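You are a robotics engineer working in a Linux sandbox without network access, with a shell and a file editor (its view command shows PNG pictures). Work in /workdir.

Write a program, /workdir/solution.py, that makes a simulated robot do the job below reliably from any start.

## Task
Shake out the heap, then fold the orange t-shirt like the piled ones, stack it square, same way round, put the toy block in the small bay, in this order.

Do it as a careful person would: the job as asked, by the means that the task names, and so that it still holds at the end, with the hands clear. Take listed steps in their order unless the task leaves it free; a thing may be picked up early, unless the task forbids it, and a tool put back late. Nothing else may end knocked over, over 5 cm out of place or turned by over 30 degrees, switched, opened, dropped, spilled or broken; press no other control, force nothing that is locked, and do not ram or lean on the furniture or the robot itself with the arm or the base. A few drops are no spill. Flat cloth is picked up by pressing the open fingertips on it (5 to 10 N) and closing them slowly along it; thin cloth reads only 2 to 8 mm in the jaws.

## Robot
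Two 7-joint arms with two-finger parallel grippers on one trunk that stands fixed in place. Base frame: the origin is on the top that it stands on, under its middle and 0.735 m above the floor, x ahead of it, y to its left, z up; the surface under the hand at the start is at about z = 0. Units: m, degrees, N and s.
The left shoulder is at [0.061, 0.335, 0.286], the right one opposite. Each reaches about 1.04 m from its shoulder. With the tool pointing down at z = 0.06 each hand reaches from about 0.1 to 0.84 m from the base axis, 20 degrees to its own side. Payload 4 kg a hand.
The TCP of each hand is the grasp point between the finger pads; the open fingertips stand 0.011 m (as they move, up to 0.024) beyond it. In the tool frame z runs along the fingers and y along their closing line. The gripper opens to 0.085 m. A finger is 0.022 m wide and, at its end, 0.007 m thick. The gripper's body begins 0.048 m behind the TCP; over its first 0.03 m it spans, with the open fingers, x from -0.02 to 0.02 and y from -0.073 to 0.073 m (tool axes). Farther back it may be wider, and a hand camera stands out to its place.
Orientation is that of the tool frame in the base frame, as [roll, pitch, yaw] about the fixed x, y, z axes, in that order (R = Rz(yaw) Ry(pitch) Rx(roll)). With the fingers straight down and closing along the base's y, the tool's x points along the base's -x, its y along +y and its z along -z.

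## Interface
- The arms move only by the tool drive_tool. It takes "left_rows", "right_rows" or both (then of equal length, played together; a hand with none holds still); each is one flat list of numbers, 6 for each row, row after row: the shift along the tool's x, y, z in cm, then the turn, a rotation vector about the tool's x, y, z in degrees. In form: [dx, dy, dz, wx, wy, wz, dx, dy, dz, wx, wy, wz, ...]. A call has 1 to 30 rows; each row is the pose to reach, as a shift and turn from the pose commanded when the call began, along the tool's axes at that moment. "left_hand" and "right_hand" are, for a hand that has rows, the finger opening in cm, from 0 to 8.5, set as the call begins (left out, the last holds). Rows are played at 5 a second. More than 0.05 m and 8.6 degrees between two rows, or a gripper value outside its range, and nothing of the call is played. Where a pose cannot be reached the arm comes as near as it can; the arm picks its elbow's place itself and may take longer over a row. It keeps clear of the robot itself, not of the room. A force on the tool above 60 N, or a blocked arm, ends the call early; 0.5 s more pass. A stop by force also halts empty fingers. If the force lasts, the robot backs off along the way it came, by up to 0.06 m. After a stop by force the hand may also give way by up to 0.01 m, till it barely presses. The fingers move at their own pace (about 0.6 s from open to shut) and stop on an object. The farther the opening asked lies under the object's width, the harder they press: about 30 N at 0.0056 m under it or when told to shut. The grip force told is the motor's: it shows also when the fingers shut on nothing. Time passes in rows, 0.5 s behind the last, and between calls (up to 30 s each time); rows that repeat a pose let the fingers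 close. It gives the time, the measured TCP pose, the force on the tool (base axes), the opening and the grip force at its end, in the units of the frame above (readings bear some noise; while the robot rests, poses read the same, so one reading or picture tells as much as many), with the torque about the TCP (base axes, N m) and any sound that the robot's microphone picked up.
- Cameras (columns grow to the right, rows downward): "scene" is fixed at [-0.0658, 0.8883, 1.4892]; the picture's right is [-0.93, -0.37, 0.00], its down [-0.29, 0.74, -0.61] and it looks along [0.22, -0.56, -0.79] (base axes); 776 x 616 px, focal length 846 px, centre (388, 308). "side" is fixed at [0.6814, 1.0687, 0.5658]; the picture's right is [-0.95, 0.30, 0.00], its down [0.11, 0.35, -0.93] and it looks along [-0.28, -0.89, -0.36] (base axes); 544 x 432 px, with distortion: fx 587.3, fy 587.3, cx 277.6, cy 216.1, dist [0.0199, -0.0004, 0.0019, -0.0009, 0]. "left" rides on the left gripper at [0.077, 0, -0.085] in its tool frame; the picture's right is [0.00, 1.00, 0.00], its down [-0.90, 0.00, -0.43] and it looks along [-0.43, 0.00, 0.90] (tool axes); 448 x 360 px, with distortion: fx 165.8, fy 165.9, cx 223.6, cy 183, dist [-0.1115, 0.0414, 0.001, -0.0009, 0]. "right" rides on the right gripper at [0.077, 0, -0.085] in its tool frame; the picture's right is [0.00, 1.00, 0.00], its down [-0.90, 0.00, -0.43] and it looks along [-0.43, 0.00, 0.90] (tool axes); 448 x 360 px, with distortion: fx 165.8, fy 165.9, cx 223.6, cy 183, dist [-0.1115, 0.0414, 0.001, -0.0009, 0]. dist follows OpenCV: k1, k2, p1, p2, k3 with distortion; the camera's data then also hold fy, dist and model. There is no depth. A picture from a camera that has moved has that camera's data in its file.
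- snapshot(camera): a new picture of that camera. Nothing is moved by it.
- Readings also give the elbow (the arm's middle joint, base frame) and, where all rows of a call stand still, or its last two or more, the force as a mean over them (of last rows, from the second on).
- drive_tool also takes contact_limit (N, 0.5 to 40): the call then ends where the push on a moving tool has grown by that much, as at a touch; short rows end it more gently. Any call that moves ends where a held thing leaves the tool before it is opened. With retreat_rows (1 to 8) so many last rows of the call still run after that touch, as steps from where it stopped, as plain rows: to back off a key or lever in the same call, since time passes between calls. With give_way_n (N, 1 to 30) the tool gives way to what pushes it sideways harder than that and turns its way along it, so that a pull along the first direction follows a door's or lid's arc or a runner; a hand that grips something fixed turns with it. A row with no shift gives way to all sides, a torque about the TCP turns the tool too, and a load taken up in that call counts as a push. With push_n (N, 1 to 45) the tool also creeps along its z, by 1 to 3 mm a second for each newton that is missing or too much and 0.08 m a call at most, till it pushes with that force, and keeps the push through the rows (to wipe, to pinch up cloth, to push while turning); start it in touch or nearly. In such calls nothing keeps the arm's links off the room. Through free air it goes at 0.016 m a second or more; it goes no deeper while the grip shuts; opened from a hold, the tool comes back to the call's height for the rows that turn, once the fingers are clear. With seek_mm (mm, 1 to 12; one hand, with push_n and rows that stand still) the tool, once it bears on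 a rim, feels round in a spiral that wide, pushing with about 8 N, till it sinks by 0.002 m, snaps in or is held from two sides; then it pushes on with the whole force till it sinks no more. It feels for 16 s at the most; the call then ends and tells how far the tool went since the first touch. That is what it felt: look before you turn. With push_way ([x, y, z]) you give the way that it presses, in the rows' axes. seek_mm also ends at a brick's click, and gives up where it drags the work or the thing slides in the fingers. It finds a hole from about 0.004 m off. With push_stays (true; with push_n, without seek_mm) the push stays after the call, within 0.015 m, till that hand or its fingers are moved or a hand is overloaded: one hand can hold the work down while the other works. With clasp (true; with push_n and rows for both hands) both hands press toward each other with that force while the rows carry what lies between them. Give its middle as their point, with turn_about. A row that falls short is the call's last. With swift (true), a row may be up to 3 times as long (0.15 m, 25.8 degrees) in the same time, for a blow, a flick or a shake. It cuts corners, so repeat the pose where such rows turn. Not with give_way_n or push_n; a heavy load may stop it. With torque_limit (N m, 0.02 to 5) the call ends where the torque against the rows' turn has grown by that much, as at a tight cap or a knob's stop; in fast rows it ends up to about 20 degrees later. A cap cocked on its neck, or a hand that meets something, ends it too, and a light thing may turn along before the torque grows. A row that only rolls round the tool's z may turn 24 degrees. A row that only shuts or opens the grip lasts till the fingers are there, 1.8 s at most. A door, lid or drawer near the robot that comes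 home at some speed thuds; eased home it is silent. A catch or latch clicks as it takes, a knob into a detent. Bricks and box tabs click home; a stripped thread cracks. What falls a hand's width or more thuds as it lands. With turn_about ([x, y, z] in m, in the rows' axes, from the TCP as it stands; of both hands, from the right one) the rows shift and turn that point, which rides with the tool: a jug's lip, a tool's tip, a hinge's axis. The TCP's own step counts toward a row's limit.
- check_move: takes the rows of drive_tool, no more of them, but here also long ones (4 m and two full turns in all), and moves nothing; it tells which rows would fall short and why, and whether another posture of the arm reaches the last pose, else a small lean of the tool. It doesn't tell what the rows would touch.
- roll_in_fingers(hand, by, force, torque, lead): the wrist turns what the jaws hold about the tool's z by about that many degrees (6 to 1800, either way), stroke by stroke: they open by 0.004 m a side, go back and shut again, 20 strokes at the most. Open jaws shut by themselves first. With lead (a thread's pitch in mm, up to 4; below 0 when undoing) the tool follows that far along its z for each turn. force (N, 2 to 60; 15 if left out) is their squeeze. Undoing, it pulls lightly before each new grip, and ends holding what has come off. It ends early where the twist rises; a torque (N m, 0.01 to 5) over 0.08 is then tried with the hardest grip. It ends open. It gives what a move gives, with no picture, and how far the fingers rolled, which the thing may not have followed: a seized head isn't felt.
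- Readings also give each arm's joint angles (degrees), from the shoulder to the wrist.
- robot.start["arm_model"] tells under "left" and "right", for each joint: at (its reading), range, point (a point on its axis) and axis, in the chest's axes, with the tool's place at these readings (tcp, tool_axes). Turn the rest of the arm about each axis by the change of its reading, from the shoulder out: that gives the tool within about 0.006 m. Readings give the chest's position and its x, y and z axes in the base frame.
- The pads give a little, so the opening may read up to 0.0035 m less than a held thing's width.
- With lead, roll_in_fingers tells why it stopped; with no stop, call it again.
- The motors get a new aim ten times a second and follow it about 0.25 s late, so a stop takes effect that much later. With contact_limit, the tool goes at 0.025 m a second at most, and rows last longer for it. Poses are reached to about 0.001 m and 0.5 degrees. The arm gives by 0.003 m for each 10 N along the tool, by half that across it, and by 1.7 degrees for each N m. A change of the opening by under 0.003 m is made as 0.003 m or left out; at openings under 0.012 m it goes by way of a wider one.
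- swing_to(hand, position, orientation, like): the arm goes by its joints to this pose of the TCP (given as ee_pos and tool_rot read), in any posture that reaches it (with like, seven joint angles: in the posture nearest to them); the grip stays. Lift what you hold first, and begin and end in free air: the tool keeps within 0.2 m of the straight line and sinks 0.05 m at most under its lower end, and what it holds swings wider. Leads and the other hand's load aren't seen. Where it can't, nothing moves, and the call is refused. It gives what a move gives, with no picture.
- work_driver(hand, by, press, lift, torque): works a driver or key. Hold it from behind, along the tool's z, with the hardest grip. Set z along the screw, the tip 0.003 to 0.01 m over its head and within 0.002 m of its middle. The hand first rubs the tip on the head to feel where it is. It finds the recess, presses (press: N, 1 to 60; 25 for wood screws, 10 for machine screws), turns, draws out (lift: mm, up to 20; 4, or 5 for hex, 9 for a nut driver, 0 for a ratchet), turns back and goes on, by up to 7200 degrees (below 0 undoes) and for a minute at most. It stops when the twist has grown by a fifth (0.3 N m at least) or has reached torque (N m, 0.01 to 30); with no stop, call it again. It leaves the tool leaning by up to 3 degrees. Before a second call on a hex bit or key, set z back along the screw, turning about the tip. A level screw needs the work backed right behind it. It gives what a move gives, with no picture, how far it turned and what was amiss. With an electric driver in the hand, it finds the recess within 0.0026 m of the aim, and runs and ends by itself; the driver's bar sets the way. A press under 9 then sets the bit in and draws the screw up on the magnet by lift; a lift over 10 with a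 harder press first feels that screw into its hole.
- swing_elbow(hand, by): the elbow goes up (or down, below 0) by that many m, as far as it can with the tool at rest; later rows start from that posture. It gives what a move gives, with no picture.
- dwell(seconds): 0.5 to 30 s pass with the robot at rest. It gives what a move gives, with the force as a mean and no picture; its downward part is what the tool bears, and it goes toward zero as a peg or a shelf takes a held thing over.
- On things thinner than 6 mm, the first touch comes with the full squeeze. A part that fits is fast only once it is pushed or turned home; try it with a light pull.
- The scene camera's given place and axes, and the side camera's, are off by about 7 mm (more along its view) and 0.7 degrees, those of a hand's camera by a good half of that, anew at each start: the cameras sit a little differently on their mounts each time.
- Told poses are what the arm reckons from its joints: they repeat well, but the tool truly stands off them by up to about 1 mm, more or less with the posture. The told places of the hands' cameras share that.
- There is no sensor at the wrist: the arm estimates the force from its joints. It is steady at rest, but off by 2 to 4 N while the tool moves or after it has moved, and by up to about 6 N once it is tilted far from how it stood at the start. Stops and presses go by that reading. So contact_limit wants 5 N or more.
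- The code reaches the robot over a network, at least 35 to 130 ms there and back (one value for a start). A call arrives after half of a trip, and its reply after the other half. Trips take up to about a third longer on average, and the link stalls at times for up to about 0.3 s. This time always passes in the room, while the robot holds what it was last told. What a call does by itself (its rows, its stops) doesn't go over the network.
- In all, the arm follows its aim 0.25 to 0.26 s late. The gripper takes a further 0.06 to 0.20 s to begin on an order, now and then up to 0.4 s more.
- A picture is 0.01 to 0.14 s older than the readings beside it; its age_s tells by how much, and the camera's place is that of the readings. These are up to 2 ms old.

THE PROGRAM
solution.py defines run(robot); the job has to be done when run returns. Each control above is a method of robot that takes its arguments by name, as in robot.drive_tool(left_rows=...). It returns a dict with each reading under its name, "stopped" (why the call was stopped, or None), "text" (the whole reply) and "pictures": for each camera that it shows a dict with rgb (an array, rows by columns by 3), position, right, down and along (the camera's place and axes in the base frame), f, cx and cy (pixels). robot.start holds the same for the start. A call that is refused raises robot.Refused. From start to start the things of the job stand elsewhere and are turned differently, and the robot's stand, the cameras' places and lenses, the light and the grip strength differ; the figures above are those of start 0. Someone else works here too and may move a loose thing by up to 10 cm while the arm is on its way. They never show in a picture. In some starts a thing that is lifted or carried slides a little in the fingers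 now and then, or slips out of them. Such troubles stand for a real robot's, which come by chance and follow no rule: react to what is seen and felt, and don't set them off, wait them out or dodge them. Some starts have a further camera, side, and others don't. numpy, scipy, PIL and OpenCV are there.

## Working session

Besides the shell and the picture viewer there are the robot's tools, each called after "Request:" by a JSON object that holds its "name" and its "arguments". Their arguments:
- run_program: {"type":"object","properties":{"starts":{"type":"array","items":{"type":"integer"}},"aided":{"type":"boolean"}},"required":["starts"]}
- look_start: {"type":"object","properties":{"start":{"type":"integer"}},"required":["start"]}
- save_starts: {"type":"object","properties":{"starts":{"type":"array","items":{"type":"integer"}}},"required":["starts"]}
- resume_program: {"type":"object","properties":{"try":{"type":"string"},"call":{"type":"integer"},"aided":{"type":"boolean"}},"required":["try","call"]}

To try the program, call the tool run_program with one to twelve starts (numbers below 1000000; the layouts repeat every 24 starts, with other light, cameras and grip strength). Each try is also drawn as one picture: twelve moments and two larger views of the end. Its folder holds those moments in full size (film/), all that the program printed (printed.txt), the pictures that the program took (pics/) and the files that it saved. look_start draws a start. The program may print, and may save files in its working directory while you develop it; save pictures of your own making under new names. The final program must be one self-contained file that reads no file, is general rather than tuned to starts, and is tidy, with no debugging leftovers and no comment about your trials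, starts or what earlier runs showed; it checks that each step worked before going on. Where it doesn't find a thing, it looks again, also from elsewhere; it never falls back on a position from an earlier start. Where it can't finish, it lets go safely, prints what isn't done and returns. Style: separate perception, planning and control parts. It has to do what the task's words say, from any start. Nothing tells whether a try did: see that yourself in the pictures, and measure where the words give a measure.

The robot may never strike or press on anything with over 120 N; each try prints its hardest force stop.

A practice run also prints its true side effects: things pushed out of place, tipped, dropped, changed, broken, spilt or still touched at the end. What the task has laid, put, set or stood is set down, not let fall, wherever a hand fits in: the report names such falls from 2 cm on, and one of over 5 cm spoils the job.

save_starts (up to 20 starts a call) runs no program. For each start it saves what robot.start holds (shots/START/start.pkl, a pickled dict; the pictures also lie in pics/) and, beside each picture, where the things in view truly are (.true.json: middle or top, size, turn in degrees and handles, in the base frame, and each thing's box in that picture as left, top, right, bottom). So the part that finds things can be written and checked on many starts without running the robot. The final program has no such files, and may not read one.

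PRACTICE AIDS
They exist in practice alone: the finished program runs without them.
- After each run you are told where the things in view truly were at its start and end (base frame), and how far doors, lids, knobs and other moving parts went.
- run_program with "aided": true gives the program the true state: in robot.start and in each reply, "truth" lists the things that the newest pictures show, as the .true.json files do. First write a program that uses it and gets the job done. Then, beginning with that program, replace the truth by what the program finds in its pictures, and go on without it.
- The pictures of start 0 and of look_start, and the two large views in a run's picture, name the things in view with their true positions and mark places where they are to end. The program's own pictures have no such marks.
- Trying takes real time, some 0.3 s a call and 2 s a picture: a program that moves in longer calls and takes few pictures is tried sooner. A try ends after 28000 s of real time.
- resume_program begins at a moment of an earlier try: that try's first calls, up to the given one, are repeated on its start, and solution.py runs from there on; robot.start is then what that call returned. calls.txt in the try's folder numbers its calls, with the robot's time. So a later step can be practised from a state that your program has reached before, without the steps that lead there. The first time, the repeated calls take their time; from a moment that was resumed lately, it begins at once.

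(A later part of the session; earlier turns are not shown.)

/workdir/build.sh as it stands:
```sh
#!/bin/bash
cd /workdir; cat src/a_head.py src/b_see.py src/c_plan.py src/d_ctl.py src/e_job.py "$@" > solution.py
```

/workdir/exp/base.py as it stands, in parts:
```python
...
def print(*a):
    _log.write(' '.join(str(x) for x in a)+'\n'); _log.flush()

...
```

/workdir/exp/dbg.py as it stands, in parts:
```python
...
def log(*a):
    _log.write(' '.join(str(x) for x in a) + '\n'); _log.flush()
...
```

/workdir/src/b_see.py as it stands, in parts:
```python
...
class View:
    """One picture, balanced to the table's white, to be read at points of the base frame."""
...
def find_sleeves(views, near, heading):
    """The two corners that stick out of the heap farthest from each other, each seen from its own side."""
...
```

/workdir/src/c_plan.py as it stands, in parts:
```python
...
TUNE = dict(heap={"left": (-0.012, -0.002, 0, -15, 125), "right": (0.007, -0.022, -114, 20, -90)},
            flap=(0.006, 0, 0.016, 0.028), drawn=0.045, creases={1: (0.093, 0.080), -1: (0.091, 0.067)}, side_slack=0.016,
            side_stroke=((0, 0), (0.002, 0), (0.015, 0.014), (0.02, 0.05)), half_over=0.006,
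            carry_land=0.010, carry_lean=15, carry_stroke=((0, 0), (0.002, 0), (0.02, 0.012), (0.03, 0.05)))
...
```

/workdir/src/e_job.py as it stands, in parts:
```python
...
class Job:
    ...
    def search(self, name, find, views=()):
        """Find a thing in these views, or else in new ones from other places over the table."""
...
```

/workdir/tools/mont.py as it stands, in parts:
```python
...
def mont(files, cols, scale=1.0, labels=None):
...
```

```bash
cd /workdir && cat > exp/vary28.py <<'EOF'

CREASES = [{1: (0.088, 0.080), -1: (0.087, 0.077)}, {1: (0.088, 0.084), -1: (0.087, 0.083)}]
def VARY(k):
    TUNE['creases'] = CREASES[k % 2]
EOF
./build.sh exp/dbg.py exp/vary28.py && python - <<'EOF'
import sys; sys.path.insert(0,'/workdir')
from tools.s import *
import re
S=mod()
d='/workdir/runs/024_start2935'
txt=open(d+'/log.txt').read()
c=re.search(r'cal \[(.*?)\] \[(.*?)\]',txt); cal={h:np.array(c[k+1].split(),float)/1000 for k,h in enumerate(S.HANDS)}
for name in ('s1','s1b'):
    V={h:S.View(pk(d+'/%s_%s.pkl'%(name,h)),0.02,cal[h]) for h in S.HANDS}
    try: print(S.find_sleeves(V,np.array([0.45,0.15]),44.3))
    except Exception as e: print('E',e)
ims=[pk(d+'/%s_%s.pkl'%(n,h))['rgb'][...,::-1] for n in ('s1','s1b') for h in S.HANDS]
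cv2.imwrite('out/a.png',mont(ims,2,1.0,['']*4))
EOF
python -m tools.mock2 3 7 2>&1 | tail -5; grep -c . /tmp/mock_start3/log.txt; grep "SETBACK\|CRASH\|^= " /tmp/mock_start3/log.txt | cut -c1-120
```

```text
{'left': array([0.37285714, 0.156     ]), 'right': array([0.605     , 0.12933333])}
{'left': array([0.365, 0.161]), 'right': array([0.605     , 0.13133333])}
The shirt is folded and stacked, and the block is in the small bay.
3 ['laid [0.632 0.305] 24.0 pile true [ 0.39  -0.246] 23.0 '] side:10 side:15 s6:2 [] t=164 19s
The shirt is folded and stacked, and the block is in the small bay.
7 ['laid [0.55  0.223] 36.0 pile true [ 0.563 -0.292] 50.0 '] heap:1 side:11 side:10 s5:2 [] t=198 19s
543
= survey None cal [ 0.299 -0.749  2.966] [-2.999 -0.422  5.779] wall [ 0.871 -0.009] -1.7 side -0.501 block [0.39  0.462
= is_spread False [0.778 0.197] 16.5 w 0.165 len 0.139 twist -23 False True [-0.124  0.093 -0.035 -0.12 ] cpu 0.3
= spread None cpu 0.3
= is_spread False [0.628 0.316] 23.9 w 0.308 len 0.277 twist -1 True False [-0.275  0.227 -0.268 -0.227] cpu 0.4
= spread None cpu 0.1
= is_spread True [0.593 0.301] 24.5 w 0.307 len 0.417 twist 0 True True [-0.324  0.237 -0.326 -0.23 ] cpu 0.4
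= is_narrow False [-0.318  0.238] [-0.319 -0.232] hem 0.151 -0.154 cpu 0.1
= fold_side None cpu 1.1
= is_narrow False [-0.317  0.087] [-0.318 -0.232] hem 0.087 -0.153 cpu 0.3
= fold_side None cpu 1.1
= is_narrow True [-0.317  0.09 ] [-0.315 -0.087] hem 0.087 -0.089 cpu 0.3
= is_halved False [0.401 0.217] 24.0 0.411 x 0.173 all [0.414 0.18 ] widths [0.168 0.174 0.178 0.178 0.173 0.168] cpu 0.
= fold_in_half None cpu 0.2
= is_halved True [0.511 0.265] 23.9 0.208 x 0.172 all [0.21  0.174] widths [0.173 0.173 0.171 0.172 0.173 0.174] cpu 0.3
= is_stacked False cpu 0.0
= is_halved True [0.511 0.265] 23.9 0.208 x 0.172 all [0.21  0.174] widths [0.173 0.173 0.171 0.172 0.173 0.174] cpu 0.1
= stack None pile true [ 0.39  -0.246] 23.0 pile err [0.003 0.   ] -0.1 bay err [0.007 0.004] cpu 0.4
= is_stacked True [ 0.398 -0.237] 22.7 0.207 x 0.177 all [0.209 0.179] widths [0.178 0.178 0.178 0.178 0.177 0.178] off 
= is_tidy False cpu 0.0
= stays True [0.39  0.462] 84.3 0.040 x 0.039 -> [0.388 0.462] 82.9 0.039 x 0.039 true [0.388, 0.463, 0.02] -97.0
= stays True [0.388 0.462] 82.9 0.039 x 0.039 -> [0.389 0.463] 82.4 0.040 x 0.039 true [0.388, 0.463, 0.02] -97.0
= put_block_away None [ 0.239 -0.308] -156.9 True cpu 0.5
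= is_tidy True cpu 0.2
```

Request:
{"name": "run_program", "arguments": {"starts": [4039,4079,4082,4120,4145,4155,4180,4205,4236,4256,4292,4317], "aided": true}}

```text
start 4039: the program ran to its end; ended at 253 s after 122 calls; force stops 0; side effects: none; picture: runs/028_start4039/film.png
truly, at the start (base frame, m): orange t-shirt middle [0.48, 0.159, 0.032], its own corners (two of the hem, then the upper outer ends) [[0.435, 0.093, 0.001], [0.473, 0.156, 0.001], [0.588, 0.137, 0.001], [0.386, 0.163, 0.001]], the middle of its top edge [0.55, 0.211, 0.005], 21% lying open; toy block middle [0.02, 0.149, 0.02], turned -25.0 degrees; small bay top [0.453, -0.422, 0.005], turned -41.0 degrees; folded teal t-shirt middle [0.563, -0.292, 0.036], turned -40.0 degrees; folded blue t-shirt middle [0.576, -0.285, 0.015], turned -43.0 degrees; memory tray middle [0.545, -0.318, 0.009], turned -41.0 degrees; blue towel middle [0.773, -0.099, 0.01], its own corners [[0.811, -0.322, 0.001], [0.995, -0.193, 0.001], [0.665, 0.116, 0.001], [0.569, -0.035, 0.001]], 59% lying open; packet of paper clips middle [0.532, 0.352, 0.021], turned -42.0 degrees
truly, at the end (base frame, m): orange t-shirt middle [0.627, -0.192, 0.063], its own corners (two of the hem, then the upper outer ends) [[0.561, -0.214, 0.049], [0.647, -0.222, 0.048], [0.579, -0.192, 0.048], [0.68, -0.184, 0.032]], the middle of its top edge [0.637, -0.182, 0.013], 16% lying open; toy block middle [0.02, 0.149, 0.02], turned -25.0 degrees; small bay top [0.453, -0.422, 0.005], turned -41.0 degrees; folded teal t-shirt middle [0.563, -0.292, 0.036], turned -40.0 degrees; folded blue t-shirt middle [0.576, -0.285, 0.015], turned -43.0 degrees
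Stopped at stacking it: the arms have no clear way. Not done: stacking it; putting the block in the small bay

start 4079: the program ran to its end; ended at 241 s after 123 calls; force stops 0; side effects: none; picture: runs/028_start4079/film.png
truly, at the start (base frame, m): orange t-shirt middle [0.597, 0.271, 0.032], its own corners (two of the hem, then the upper outer ends) [[0.518, 0.274, 0.001], [0.59, 0.275, 0.001], [0.637, 0.168, 0.001], [0.549, 0.353, 0.001]], the middle of its top edge [0.678, 0.241, 0.005], 21% lying open; toy block middle [0.302, 0.579, 0.02], turned -81.0 degrees; small bay top [0.173, -0.102, 0.005], turned -98.0 degrees; folded teal t-shirt middle [0.342, -0.122, 0.036], turned -97.0 degrees; folded blue t-shirt middle [0.351, -0.137, 0.015], turned -99.0 degrees; memory tray middle [0.311, -0.121, 0.009], turned -98.0 degrees; blue towel middle [0.677, -0.117, 0.01], its own corners [[0.546, -0.301, 0.001], [0.767, -0.34, 0.001], [0.752, 0.111, 0.001], [0.578, 0.073, 0.001]], 59% lying open
truly, at the end (base frame, m): orange t-shirt middle [0.336, -0.121, 0.061], its own corners (two of the hem, then the upper outer ends) [[0.385, -0.121, 0.054], [0.41, -0.175, 0.051], [0.425, -0.076, 0.048], [0.348, -0.177, 0.07]], the middle of its top edge [0.435, -0.133, 0.057], 26% lying open; toy block middle [0.179, -0.104, 0.025], turned 173.0 degrees; small bay top [0.173, -0.102, 0.005], turned -98.0 degrees; folded teal t-shirt middle [0.342, -0.122, 0.036], turned -97.0 degrees; memory tray middle [0.311, -0.121, 0.009], turned -98.0 degrees; folded blue t-shirt middle [0.351, -0.137, 0.015], turned -99.0 degrees; brown shipping box back bottom flap middle [-0.039, -0.141, -0.123], turned to 0.0 degrees (shut 90.0, open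 0.0); brown shipping box right bottom flap middle [-0.035, -0.176, -0.13], turned to -0.0 degrees (shut 90.0, open 0.0)
truly, parts that move: brown shipping box left bottom flap turns from 90 (shut) to 0 (open) degrees: 0 at the start, 0 to 0 on the way, 0 at the end; brown shipping box front bottom flap turns from 90 (shut) to 0 (open) degrees: 0 at the start, 0 to 0 on the way, 0 at the end; brown shipping box back bottom flap turns from 90 (shut) to 0 (open) degrees: 0 at the start, 0 to 0 on the way, 0 at the end; brown shipping box right bottom flap turns from 90 (shut) to 0 (open) degrees: -0 at the start, -0 to -0 on the way, -0 at the end
The shirt is folded and stacked, and the block is in the small bay.

start 4082: the program ran to its end; ended at 284 s after 139 calls; force stops 0; side effects: none; picture: runs/028_start4082/film.png
truly, at the start (base frame, m): orange t-shirt middle [0.666, 0.065, 0.032], its own corners (two of the hem, then the upper outer ends) [[0.588, 0.055, 0.001], [0.659, 0.068, 0.001], [0.722, -0.031, 0.001], [0.606, 0.137, 0.001]], the middle of its top edge [0.752, 0.048, 0.005], 21% lying open; toy block middle [0.301, 0.299, 0.02], turned -73.0 degrees; small bay top [0.204, -0.505, 0.005], turned -83.0 degrees; folded teal t-shirt middle [0.372, -0.479, 0.036], turned -81.0 degrees; folded blue t-shirt middle [0.386, -0.48, 0.015], turned -84.0 degrees; blue towel middle [0.677, -0.417, 0.01], its own corners [[0.546, -0.601, 0.001], [0.767, -0.64, 0.001], [0.752, -0.189, 0.001], [0.578, -0.227, 0.001]], 59% lying open; memory tray middle [0.342, -0.487, 0.009], turned -83.0 degrees; packet of drawing pins middle [0.825, -0.266, 0.021], turned -87.0 degrees; packet of price tags middle [0.821, -0.153, 0.025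], turned -93.0 degrees
truly, at the end (base frame, m): orange t-shirt middle [0.366, -0.479, 0.061], its own corners (two of the hem, then the upper outer ends) [[0.449, -0.457, 0.066], [0.466, -0.515, 0.054], [0.408, -0.429, 0.062], [0.401, -0.519, 0.065]], the middle of its top edge [0.467, -0.463, 0.051], 25% lying open; toy block middle [0.206, -0.506, 0.025], turned 8.0 degrees; small bay top [0.204, -0.505, 0.005], turned -83.0 degrees; folded teal t-shirt middle [0.372, -0.479, 0.036], turned -81.0 degrees; memory tray middle [0.342, -0.487, 0.009], turned -83.0 degrees; folded blue t-shirt middle [0.386, -0.48, 0.015], turned -84.0 degrees
The shirt is folded and stacked, and the block is in the small bay.

start 4120: the program ran to its end; ended at 252 s after 127 calls; force stops 0; side effects: none; picture: runs/028_start4120/film.png
truly, at the start (base frame, m): orange t-shirt middle [0.645, 0.215, 0.032], its own corners (two of the hem, then the upper outer ends) [[0.565, 0.215, 0.001], [0.638, 0.219, 0.001], [0.688, 0.114, 0.001], [0.594, 0.295, 0.001]], the middle of its top edge [0.727, 0.188, 0.005], 20% lying open; toy block middle [0.373, 0.562, 0.02], turned -97.0 degrees; small bay top [0.223, -0.242, 0.005], turned -73.0 degrees; folded teal t-shirt middle [0.384, -0.187, 0.036], turned -71.0 degrees; folded blue t-shirt middle [0.397, -0.188, 0.015], turned -74.0 degrees; memory tray middle [0.355, -0.2, 0.009], turned -73.0 degrees
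truly, at the end (base frame, m): orange t-shirt middle [0.38, -0.187, 0.058], its own corners (two of the hem, then the upper outer ends) [[0.441, -0.13, 0.055], [0.462, -0.205, 0.054], [0.456, -0.168, 0.055], [0.44, -0.178, 0.06]], the middle of its top edge [0.493, -0.154, 0.048], 32% lying open; toy block middle [0.229, -0.24, 0.025], turned -163.0 degrees; small bay top [0.223, -0.242, 0.005], turned -73.0 degrees; folded teal t-shirt middle [0.384, -0.187, 0.036], turned -71.0 degrees; memory tray middle [0.355, -0.2, 0.009], turned -73.0 degrees; folded blue t-shirt middle [0.397, -0.188, 0.015], turned -74.0 degrees; brown shipping box back bottom flap middle [0.011, -0.191, -0.123], turned to 0.0 degrees (shut 90.0, open 0.0); brown shipping box front bottom flap middle [0.011, -0.021, -0.133], turned to 0.0 degrees (shut 90.0, open 0.0); brown shipping box left bottom flap middle [0.015, 0.014, -0.126], turned to 0.0 degrees (shut 90.0, open 0.0)
truly, parts that move: brown shipping box left bottom flap turns from 90 (shut) to 0 (open) degrees: 0 at the start, 0 to 0 on the way, 0 at the end; brown shipping box front bottom flap turns from 90 (shut) to 0 (open) degrees: 0 at the start, 0 to 0 on the way, 0 at the end; brown shipping box back bottom flap turns from 90 (shut) to 0 (open) degrees: 0 at the start, 0 to 0 on the way, 0 at the end
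The shirt is folded and stacked, and the block is in the small bay.

start 4145: the program ran to its end; ended at 266 s after 128 calls; force stops 0; side effects: none; picture: runs/028_start4145/film.png
truly, at the start (base frame, m): orange t-shirt middle [0.63, 0.015, 0.032], its own corners (two of the hem, then the upper outer ends) [[0.556, -0.015, 0.001], [0.622, 0.016, 0.001], [0.709, -0.062, 0.001], [0.553, 0.07, 0.001]], the middle of its top edge [0.716, 0.021, 0.005], 21% lying open; toy block middle [0.336, 0.238, 0.02], turned -86.0 degrees; small bay top [0.175, -0.555, 0.005], turned -93.0 degrees; folded teal t-shirt middle [0.345, -0.562, 0.036], turned -92.0 degrees; folded blue t-shirt middle [0.355, -0.573, 0.015], turned -95.0 degrees; blue towel middle [0.677, -0.467, 0.01], its own corners [[0.546, -0.651, 0.001], [0.767, -0.69, 0.001], [0.752, -0.239, 0.001], [0.578, -0.277, 0.001]], 59% lying open; memory tray middle [0.314, -0.564, 0.009], turned -93.0 degrees; packet of labels middle [0.821, 0.131, 0.025], turned -93.0 degrees
truly, at the end (base frame, m): orange t-shirt middle [0.344, -0.558, 0.061], its own corners (two of the hem, then the upper outer ends) [[0.418, -0.541, 0.065], [0.434, -0.599, 0.055], [0.402, -0.545, 0.056], [0.391, -0.606, 0.066]], the middle of its top edge [0.453, -0.557, 0.048], 27% lying open; toy block middle [0.178, -0.558, 0.025], turned 177.0 degrees; small bay top [0.175, -0.555, 0.005], turned -93.0 degrees; folded teal t-shirt middle [0.345, -0.562, 0.036], turned -92.0 degrees; memory tray middle [0.314, -0.564, 0.009], turned -93.0 degrees; folded blue t-shirt middle [0.355, -0.573, 0.015], turned -95.0 degrees
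The shirt is folded and stacked, and the block is in the small bay.

start 4155: the program ran to its end; ended at 252 s after 177 calls; force stops 0; side effects: none; picture: runs/028_start4155/film.png
truly, at the start (base frame, m): orange t-shirt middle [0.709, 0.169, 0.032], its own corners (two of the hem, then the upper outer ends) [[0.632, 0.151, 0.001], [0.702, 0.171, 0.001], [0.774, 0.08, 0.001], [0.643, 0.235, 0.001]], the middle of its top edge [0.796, 0.16, 0.005], 20% lying open; toy block middle [0.388, 0.463, 0.02], turned -97.0 degrees; small bay top [0.234, -0.313, 0.005], turned -68.0 degrees; folded teal t-shirt middle [0.39, -0.246, 0.036], turned -67.0 degrees; folded blue t-shirt middle [0.403, -0.25, 0.015], turned -69.0 degrees; memory tray middle [0.363, -0.261, 0.009], turned -68.0 degrees
truly, at the end (base frame, m): orange t-shirt middle [0.616, 0.395, 0.018], its own corners (two of the hem, then the upper outer ends) [[0.526, 0.454, 0.001], [0.744, 0.28, 0.004], [0.793, 0.287, 0.009], [0.412, 0.496, 0.007]], the middle of its top edge [0.594, 0.373, 0.028], 24% lying open; toy block middle [0.388, 0.463, 0.02], turned -97.0 degrees; small bay top [0.234, -0.313, 0.005], turned -68.0 degrees; packet of labels middle [0.871, 0.332, 0.025], turned -93.0 degrees; packet of paper clips middle [0.875, 0.223, 0.021], turned -87.0 degrees; packet of rubber bands middle [0.879, 0.11, 0.03], turned -90.0 degrees
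Stopped at shaking out the shirt: the arms have no clear way. Not done: shaking out the shirt; folding its sides; folding it in half; stacking it; putting the block in the small bay

start 4180: the program ran to its end; ended at 340 s after 173 calls; force stops 0; side effects: none; picture: runs/028_start4180/film.png
truly, at the start (base frame, m): orange t-shirt middle [0.723, 0.197, 0.032], its own corners (two of the hem, then the upper outer ends) [[0.643, 0.199, 0.001], [0.716, 0.201, 0.001], [0.763, 0.094, 0.001], [0.675, 0.278, 0.001]], the middle of its top edge [0.804, 0.167, 0.005], 21% lying open; toy block middle [0.382, 0.432, 0.02], turned -116.0 degrees; small bay top [0.252, -0.299, 0.005], turned -76.0 degrees; folded teal t-shirt middle [0.417, -0.256, 0.036], turned -75.0 degrees; folded blue t-shirt middle [0.43, -0.254, 0.015], turned -78.0 degrees; memory tray middle [0.387, -0.266, 0.009], turned -76.0 degrees
truly, at the end (base frame, m): orange t-shirt middle [0.415, -0.261, 0.062], its own corners (two of the hem, then the upper outer ends) [[0.48, -0.215, 0.061], [0.509, -0.306, 0.052], [0.503, -0.241, 0.048], [0.436, -0.291, 0.072]], the middle of its top edge [0.511, -0.23, 0.053], 26% lying open; toy block middle [0.25, -0.301, 0.025], turned -166.0 degrees; small bay top [0.252, -0.299, 0.005], turned -76.0 degrees; folded teal t-shirt middle [0.416, -0.256, 0.036], turned -75.0 degrees; memory tray middle [0.387, -0.266, 0.009], turned -76.0 degrees; folded blue t-shirt middle [0.43, -0.254, 0.015], turned -78.0 degrees
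The shirt is folded and stacked, and the block is in the small bay.

start 4205: the program ran to its end; ended at 246 s after 123 calls; force stops 0; side effects: none; picture: runs/028_start4205/film.png
truly, at the start (base frame, m): orange t-shirt middle [0.716, 0.005, 0.032], its own corners (two of the hem, then the upper outer ends) [[0.637, 0.004, 0.001], [0.71, 0.009, 0.001], [0.762, -0.095, 0.001], [0.664, 0.084, 0.001]], the middle of its top edge [0.799, -0.021, 0.005], 21% lying open; toy block middle [0.37, 0.342, 0.02], turned -108.0 degrees; small bay top [0.261, -0.289, 0.005], turned -111.0 degrees; folded teal t-shirt middle [0.421, -0.347, 0.036], turned -110.0 degrees; folded blue t-shirt middle [0.427, -0.356, 0.015], turned -113.0 degrees; memory tray middle [0.39, -0.339, 0.009], turned -111.0 degrees
truly, at the end (base frame, m): orange t-shirt middle [0.418, -0.346, 0.06], its own corners (two of the hem, then the upper outer ends) [[0.506, -0.363, 0.057], [0.479, -0.429, 0.052], [0.404, -0.419, 0.058], [0.457, -0.403, 0.07]], the middle of its top edge [0.525, -0.364, 0.048], 27% lying open; toy block middle [0.262, -0.295, 0.025], turned 159.0 degrees; small bay top [0.261, -0.289, 0.005], turned -111.0 degrees; folded teal t-shirt middle [0.421, -0.347, 0.036], turned -110.0 degrees; memory tray middle [0.39, -0.339, 0.009], turned -111.0 degrees; folded blue t-shirt middle [0.427, -0.356, 0.015], turned -113.0 degrees
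The shirt is folded and stacked, and the block is in the small bay.

start 4236: the program ran to its end; ended at 259 s after 127 calls; force stops 0; side effects: none; picture: runs/028_start4236/film.png
truly, at the start (base frame, m): orange t-shirt middle [0.687, 0.152, 0.032], its own corners (two of the hem, then the upper outer ends) [[0.608, 0.145, 0.001], [0.68, 0.156, 0.001], [0.74, 0.056, 0.001], [0.629, 0.227, 0.001]], the middle of its top edge [0.771, 0.133, 0.005], 20% lying open; toy block middle [0.383, 0.411, 0.02], turned -107.0 degrees; small bay top [0.218, -0.324, 0.005], turned -104.0 degrees; folded teal t-shirt middle [0.384, -0.362, 0.036], turned -103.0 degrees; folded blue t-shirt middle [0.392, -0.374, 0.015], turned -105.0 degrees; memory tray middle [0.353, -0.357, 0.009], turned -104.0 degrees
truly, at the end (base frame, m): orange t-shirt middle [0.375, -0.363, 0.061], its own corners (two of the hem, then the upper outer ends) [[0.467, -0.368, 0.068], [0.463, -0.444, 0.062], [0.384, -0.366, 0.051], [0.399, -0.42, 0.071]], the middle of its top edge [0.477, -0.381, 0.061], 26% lying open; toy block middle [0.217, -0.326, 0.025], turned 166.0 degrees; small bay top [0.218, -0.324, 0.005], turned -104.0 degrees; folded teal t-shirt middle [0.384, -0.362, 0.036], turned -103.0 degrees; memory tray middle [0.353, -0.358, 0.009], turned -104.0 degrees; folded blue t-shirt middle [0.392, -0.374, 0.015], turned -105.0 degrees
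The shirt is folded and stacked, and the block is in the small bay.

start 4256: the program ran to its end; ended at 274 s after 131 calls; force stops 0; side effects: none; picture: runs/028_start4256/film.png
truly, at the start (base frame, m): orange t-shirt middle [0.581, 0.02, 0.032], its own corners (two of the hem, then the upper outer ends) [[0.507, -0.01, 0.001], [0.573, 0.021, 0.001], [0.659, -0.058, 0.001], [0.504, 0.075, 0.001]], the middle of its top edge [0.668, 0.025, 0.005], 21% lying open; toy block middle [0.314, 0.282, 0.02], turned -72.0 degrees; small bay top [0.189, -0.429, 0.005], turned -81.0 degrees; folded teal t-shirt middle [0.357, -0.4, 0.036], turned -80.0 degrees; folded blue t-shirt middle [0.371, -0.4, 0.015], turned -83.0 degrees; memory tray middle [0.327, -0.408, 0.009], turned -81.0 degrees; blue towel middle [0.677, -0.417, 0.01], its own corners [[0.546, -0.601, 0.001], [0.767, -0.64, 0.001], [0.752, -0.189, 0.001], [0.578, -0.227, 0.001]], 59% lying open; packet of drawing pins middle [0.825, -0.266, 0.021], turned -87.0 degrees; packet of price tags middle [0.821, -0.153, 0.025], turned -93.0 degrees
truly, at the end (base frame, m): orange t-shirt middle [0.355, -0.401, 0.061], its own corners (two of the hem, then the upper outer ends) [[0.425, -0.368, 0.06], [0.45, -0.428, 0.059], [0.388, -0.41, 0.051], [0.416, -0.422, 0.076]], the middle of its top edge [0.457, -0.387, 0.048], 27% lying open; toy block middle [0.192, -0.428, 0.025], turned 99.0 degrees; small bay top [0.189, -0.429, 0.005], turned -81.0 degrees; folded teal t-shirt middle [0.357, -0.4, 0.036], turned -80.0 degrees; memory tray middle [0.327, -0.408, 0.009], turned -81.0 degrees; folded blue t-shirt middle [0.371, -0.4, 0.015], turned -83.0 degrees
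The shirt is folded and stacked, and the block is in the small bay.

start 4292: the program ran to its end; ended at 258 s after 126 calls; force stops 0; side effects: none; picture: runs/028_start4292/film.png
truly, at the start (base frame, m): orange t-shirt middle [0.633, 0.013, 0.032], its own corners (two of the hem, then the upper outer ends) [[0.555, 0.001, 0.001], [0.626, 0.016, 0.001], [0.691, -0.081, 0.001], [0.572, 0.084, 0.001]], the middle of its top edge [0.719, -0.003, 0.005], 20% lying open; toy block middle [0.387, 0.272, 0.02], turned -116.0 degrees; small bay top [0.267, -0.573, 0.005], turned -87.0 degrees; folded teal t-shirt middle [0.437, -0.561, 0.036], turned -86.0 degrees
truly, at the end (base frame, m): orange t-shirt middle [0.434, -0.559, 0.06], its own corners (two of the hem, then the upper outer ends) [[0.514, -0.524, 0.06], [0.535, -0.628, 0.055], [0.507, -0.547, 0.052], [0.477, -0.6, 0.058]], the middle of its top edge [0.54, -0.539, 0.05], 27% lying open; toy block middle [0.273, -0.576, 0.025], turned 93.0 degrees; small bay top [0.267, -0.573, 0.005], turned -87.0 degrees; folded teal t-shirt middle [0.437, -0.561, 0.036], turned -86.0 degrees; memory tray middle [0.406, -0.566, 0.009], turned -87.0 degrees; folded blue t-shirt middle [0.451, -0.566, 0.015], turned -89.0 degrees
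The shirt is folded and stacked, and the block is in the small bay.

start 4317: the program ran to its end; ended at 245 s after 124 calls; force stops 0; side effects: none; picture: runs/028_start4317/film.png
truly, at the start (base frame, m): orange t-shirt middle [0.637, 0.138, 0.032], its own corners (two of the hem, then the upper outer ends) [[0.559, 0.124, 0.001], [0.63, 0.14, 0.001], [0.698, 0.046, 0.001], [0.573, 0.207, 0.001]], the middle of its top edge [0.723, 0.125, 0.005], 21% lying open; toy block middle [0.359, 0.4, 0.02], turned -104.0 degrees; small bay top [0.217, -0.449, 0.005], turned -69.0 degrees; folded teal t-shirt middle [0.375, -0.385, 0.036], turned -68.0 degrees; folded blue t-shirt middle [0.388, -0.388, 0.015], turned -71.0 degrees; memory tray middle [0.347, -0.399, 0.009], turned -69.0 degrees; blue towel middle [0.727, -0.317, 0.01], its own corners [[0.596, -0.501, 0.001], [0.817, -0.54, 0.001], [0.802, -0.089, 0.001], [0.628, -0.127, 0.001]], 59% lying open
truly, at the end (base frame, m): orange t-shirt middle [0.372, -0.393, 0.059], its own corners (two of the hem, then the upper outer ends) [[0.43, -0.319, 0.057], [0.473, -0.408, 0.058], [0.408, -0.425, 0.061], [0.427, -0.392, 0.07]], the middle of its top edge [0.479, -0.368, 0.05], 29% lying open; toy block middle [0.223, -0.45, 0.025], turned 21.0 degrees; small bay top [0.217, -0.449, 0.005], turned -69.0 degrees; folded teal t-shirt middle [0.375, -0.385, 0.036], turned -68.0 degrees; memory tray middle [0.347, -0.399, 0.009], turned -69.0 degrees; folded blue t-shirt middle [0.388, -0.388, 0.015], turned -71.0 degrees
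The shirt is folded and stacked, and the block is in the small bay.
```

```bash
cd /workdir && python -m tools.strips 028 && cp out/a.png out/b.png && python -m tools.fin 028; grep -n "SETBACK\|CRASH" runs/028_start*/log.txt | cut -c1-160
```

```text
4039 -
4079 T 214x177 all [240 194] w [164 178 173 178 181 167] off [0 0] -2.0 | box -105,86 -103,-73 113,-86 84,79 neck [94  0] top 85 open 0.26
4082 T 205x174 all [226 195] w [162 161 171 179 186 191] off [-4  4] 1.4 | box 75,94 -99,86 -105,-72 102,-92 neck [96  1] top 89 open 0.25
4120 T 226x211 all [241 220] w [195 204 211 212 220 207] off [5 1] -0.3 | box 85,106 -99,101 -111,-81 90,-122 neck [114  -4] top 85 open 0.32
4145 T 210x182 all [223 197] w [180 174 182 188 186 188] off [5 5] 1.7 | box 85,97 -101,95 -98,-75 102,-91 neck [108   9] top 85 open 0.27
4155 -
4180 T 208x194 all [226 212] w [178 180 182 202 207 191] off [ 0 -2] -0.5 | box 73,83 -92,94 -102,-72 91,-110 neck [98  1] top 94 open 0.26
4205 T 214x195 all [231 209] w [173 181 190 202 208 179] off [2 1] -0.3 | box -101,88 -96,-80 72,-108 82,92 neck [104  20] top 82 open 0.27
4236 T 209x179 all [220 195] w [166 168 171 184 191 185] off [-4  0] 0.5 | box -109,81 -105,-81 88,-95 84,85 neck [95  2] top 82 open 0.26
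4256 T 211x193 all [226 202] w [177 187 195 201 195 197] off [0 2] -2.1 | box 84,89 -96,90 -102,-77 98,-100 neck [101  -5] top 83 open 0.27
4292 T 213x190 all [226 207] w [175 182 187 192 203 205] off [0 4] -1.4 | box 89,94 -105,86 -104,-74 96,-101 neck [104  15] top 83 open 0.27
4317 T 213x204 all [225 214] w [190 197 206 206 212 214] off [-1 -2] -3.4 | box 84,88 -98,93 -109,-80 91,-118 neck [103 -23] top 83 open 0.29
runs/028_start4039/log.txt:409:SETBACK stack stopped in row 7 (left hand): the arm was blocked; the commanded pose is now the measured one
runs/028_start4039/log.txt:502:SETBACK is_halved the arms have no clear way
runs/028_start4039/log.txt:503:SETBACK stack the arms have no clear way
runs/028_start4039/log.txt:522:SETBACK is_halved the arms have no clear way
runs/028_start4039/log.txt:523:SETBACK stack the arms have no clear way
runs/028_start4155/log.txt:114:SETBACK survey an arm cannot follow its path
runs/028_start4155/log.txt:274:SETBACK spread an arm cannot follow its path
runs/028_start4155/log.txt:405:SETBACK spread the arms have no clear way
runs/028_start4155/log.txt:442:SETBACK spread the arms have no clear way
runs/028_start4155/log.txt:479:SETBACK spread the arms have no clear way
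runs/028_start4155/log.txt:516:SETBACK spread the arms have no clear way
runs/028_start4155/log.txt:553:SETBACK spread the arms have no clear way
runs/028_start4155/log.txt:590:SETBACK spread the arms have no clear way
runs/028_start4155/log.txt:627:SETBACK spread the arms have no clear way
runs/028_start4155/log.txt:664:SETBACK spread the arms have no clear way
runs/028_start4155/log.txt:701:SETBACK spread the arms have no clear way
runs/028_start4155/log.txt:738:SETBACK spread the arms have no clear way
runs/028_start4155/log.txt:775:SETBACK spread the arms have no clear way
runs/028_start4180/log.txt:158:SETBACK spread what was held has slipped out of the fingers
```

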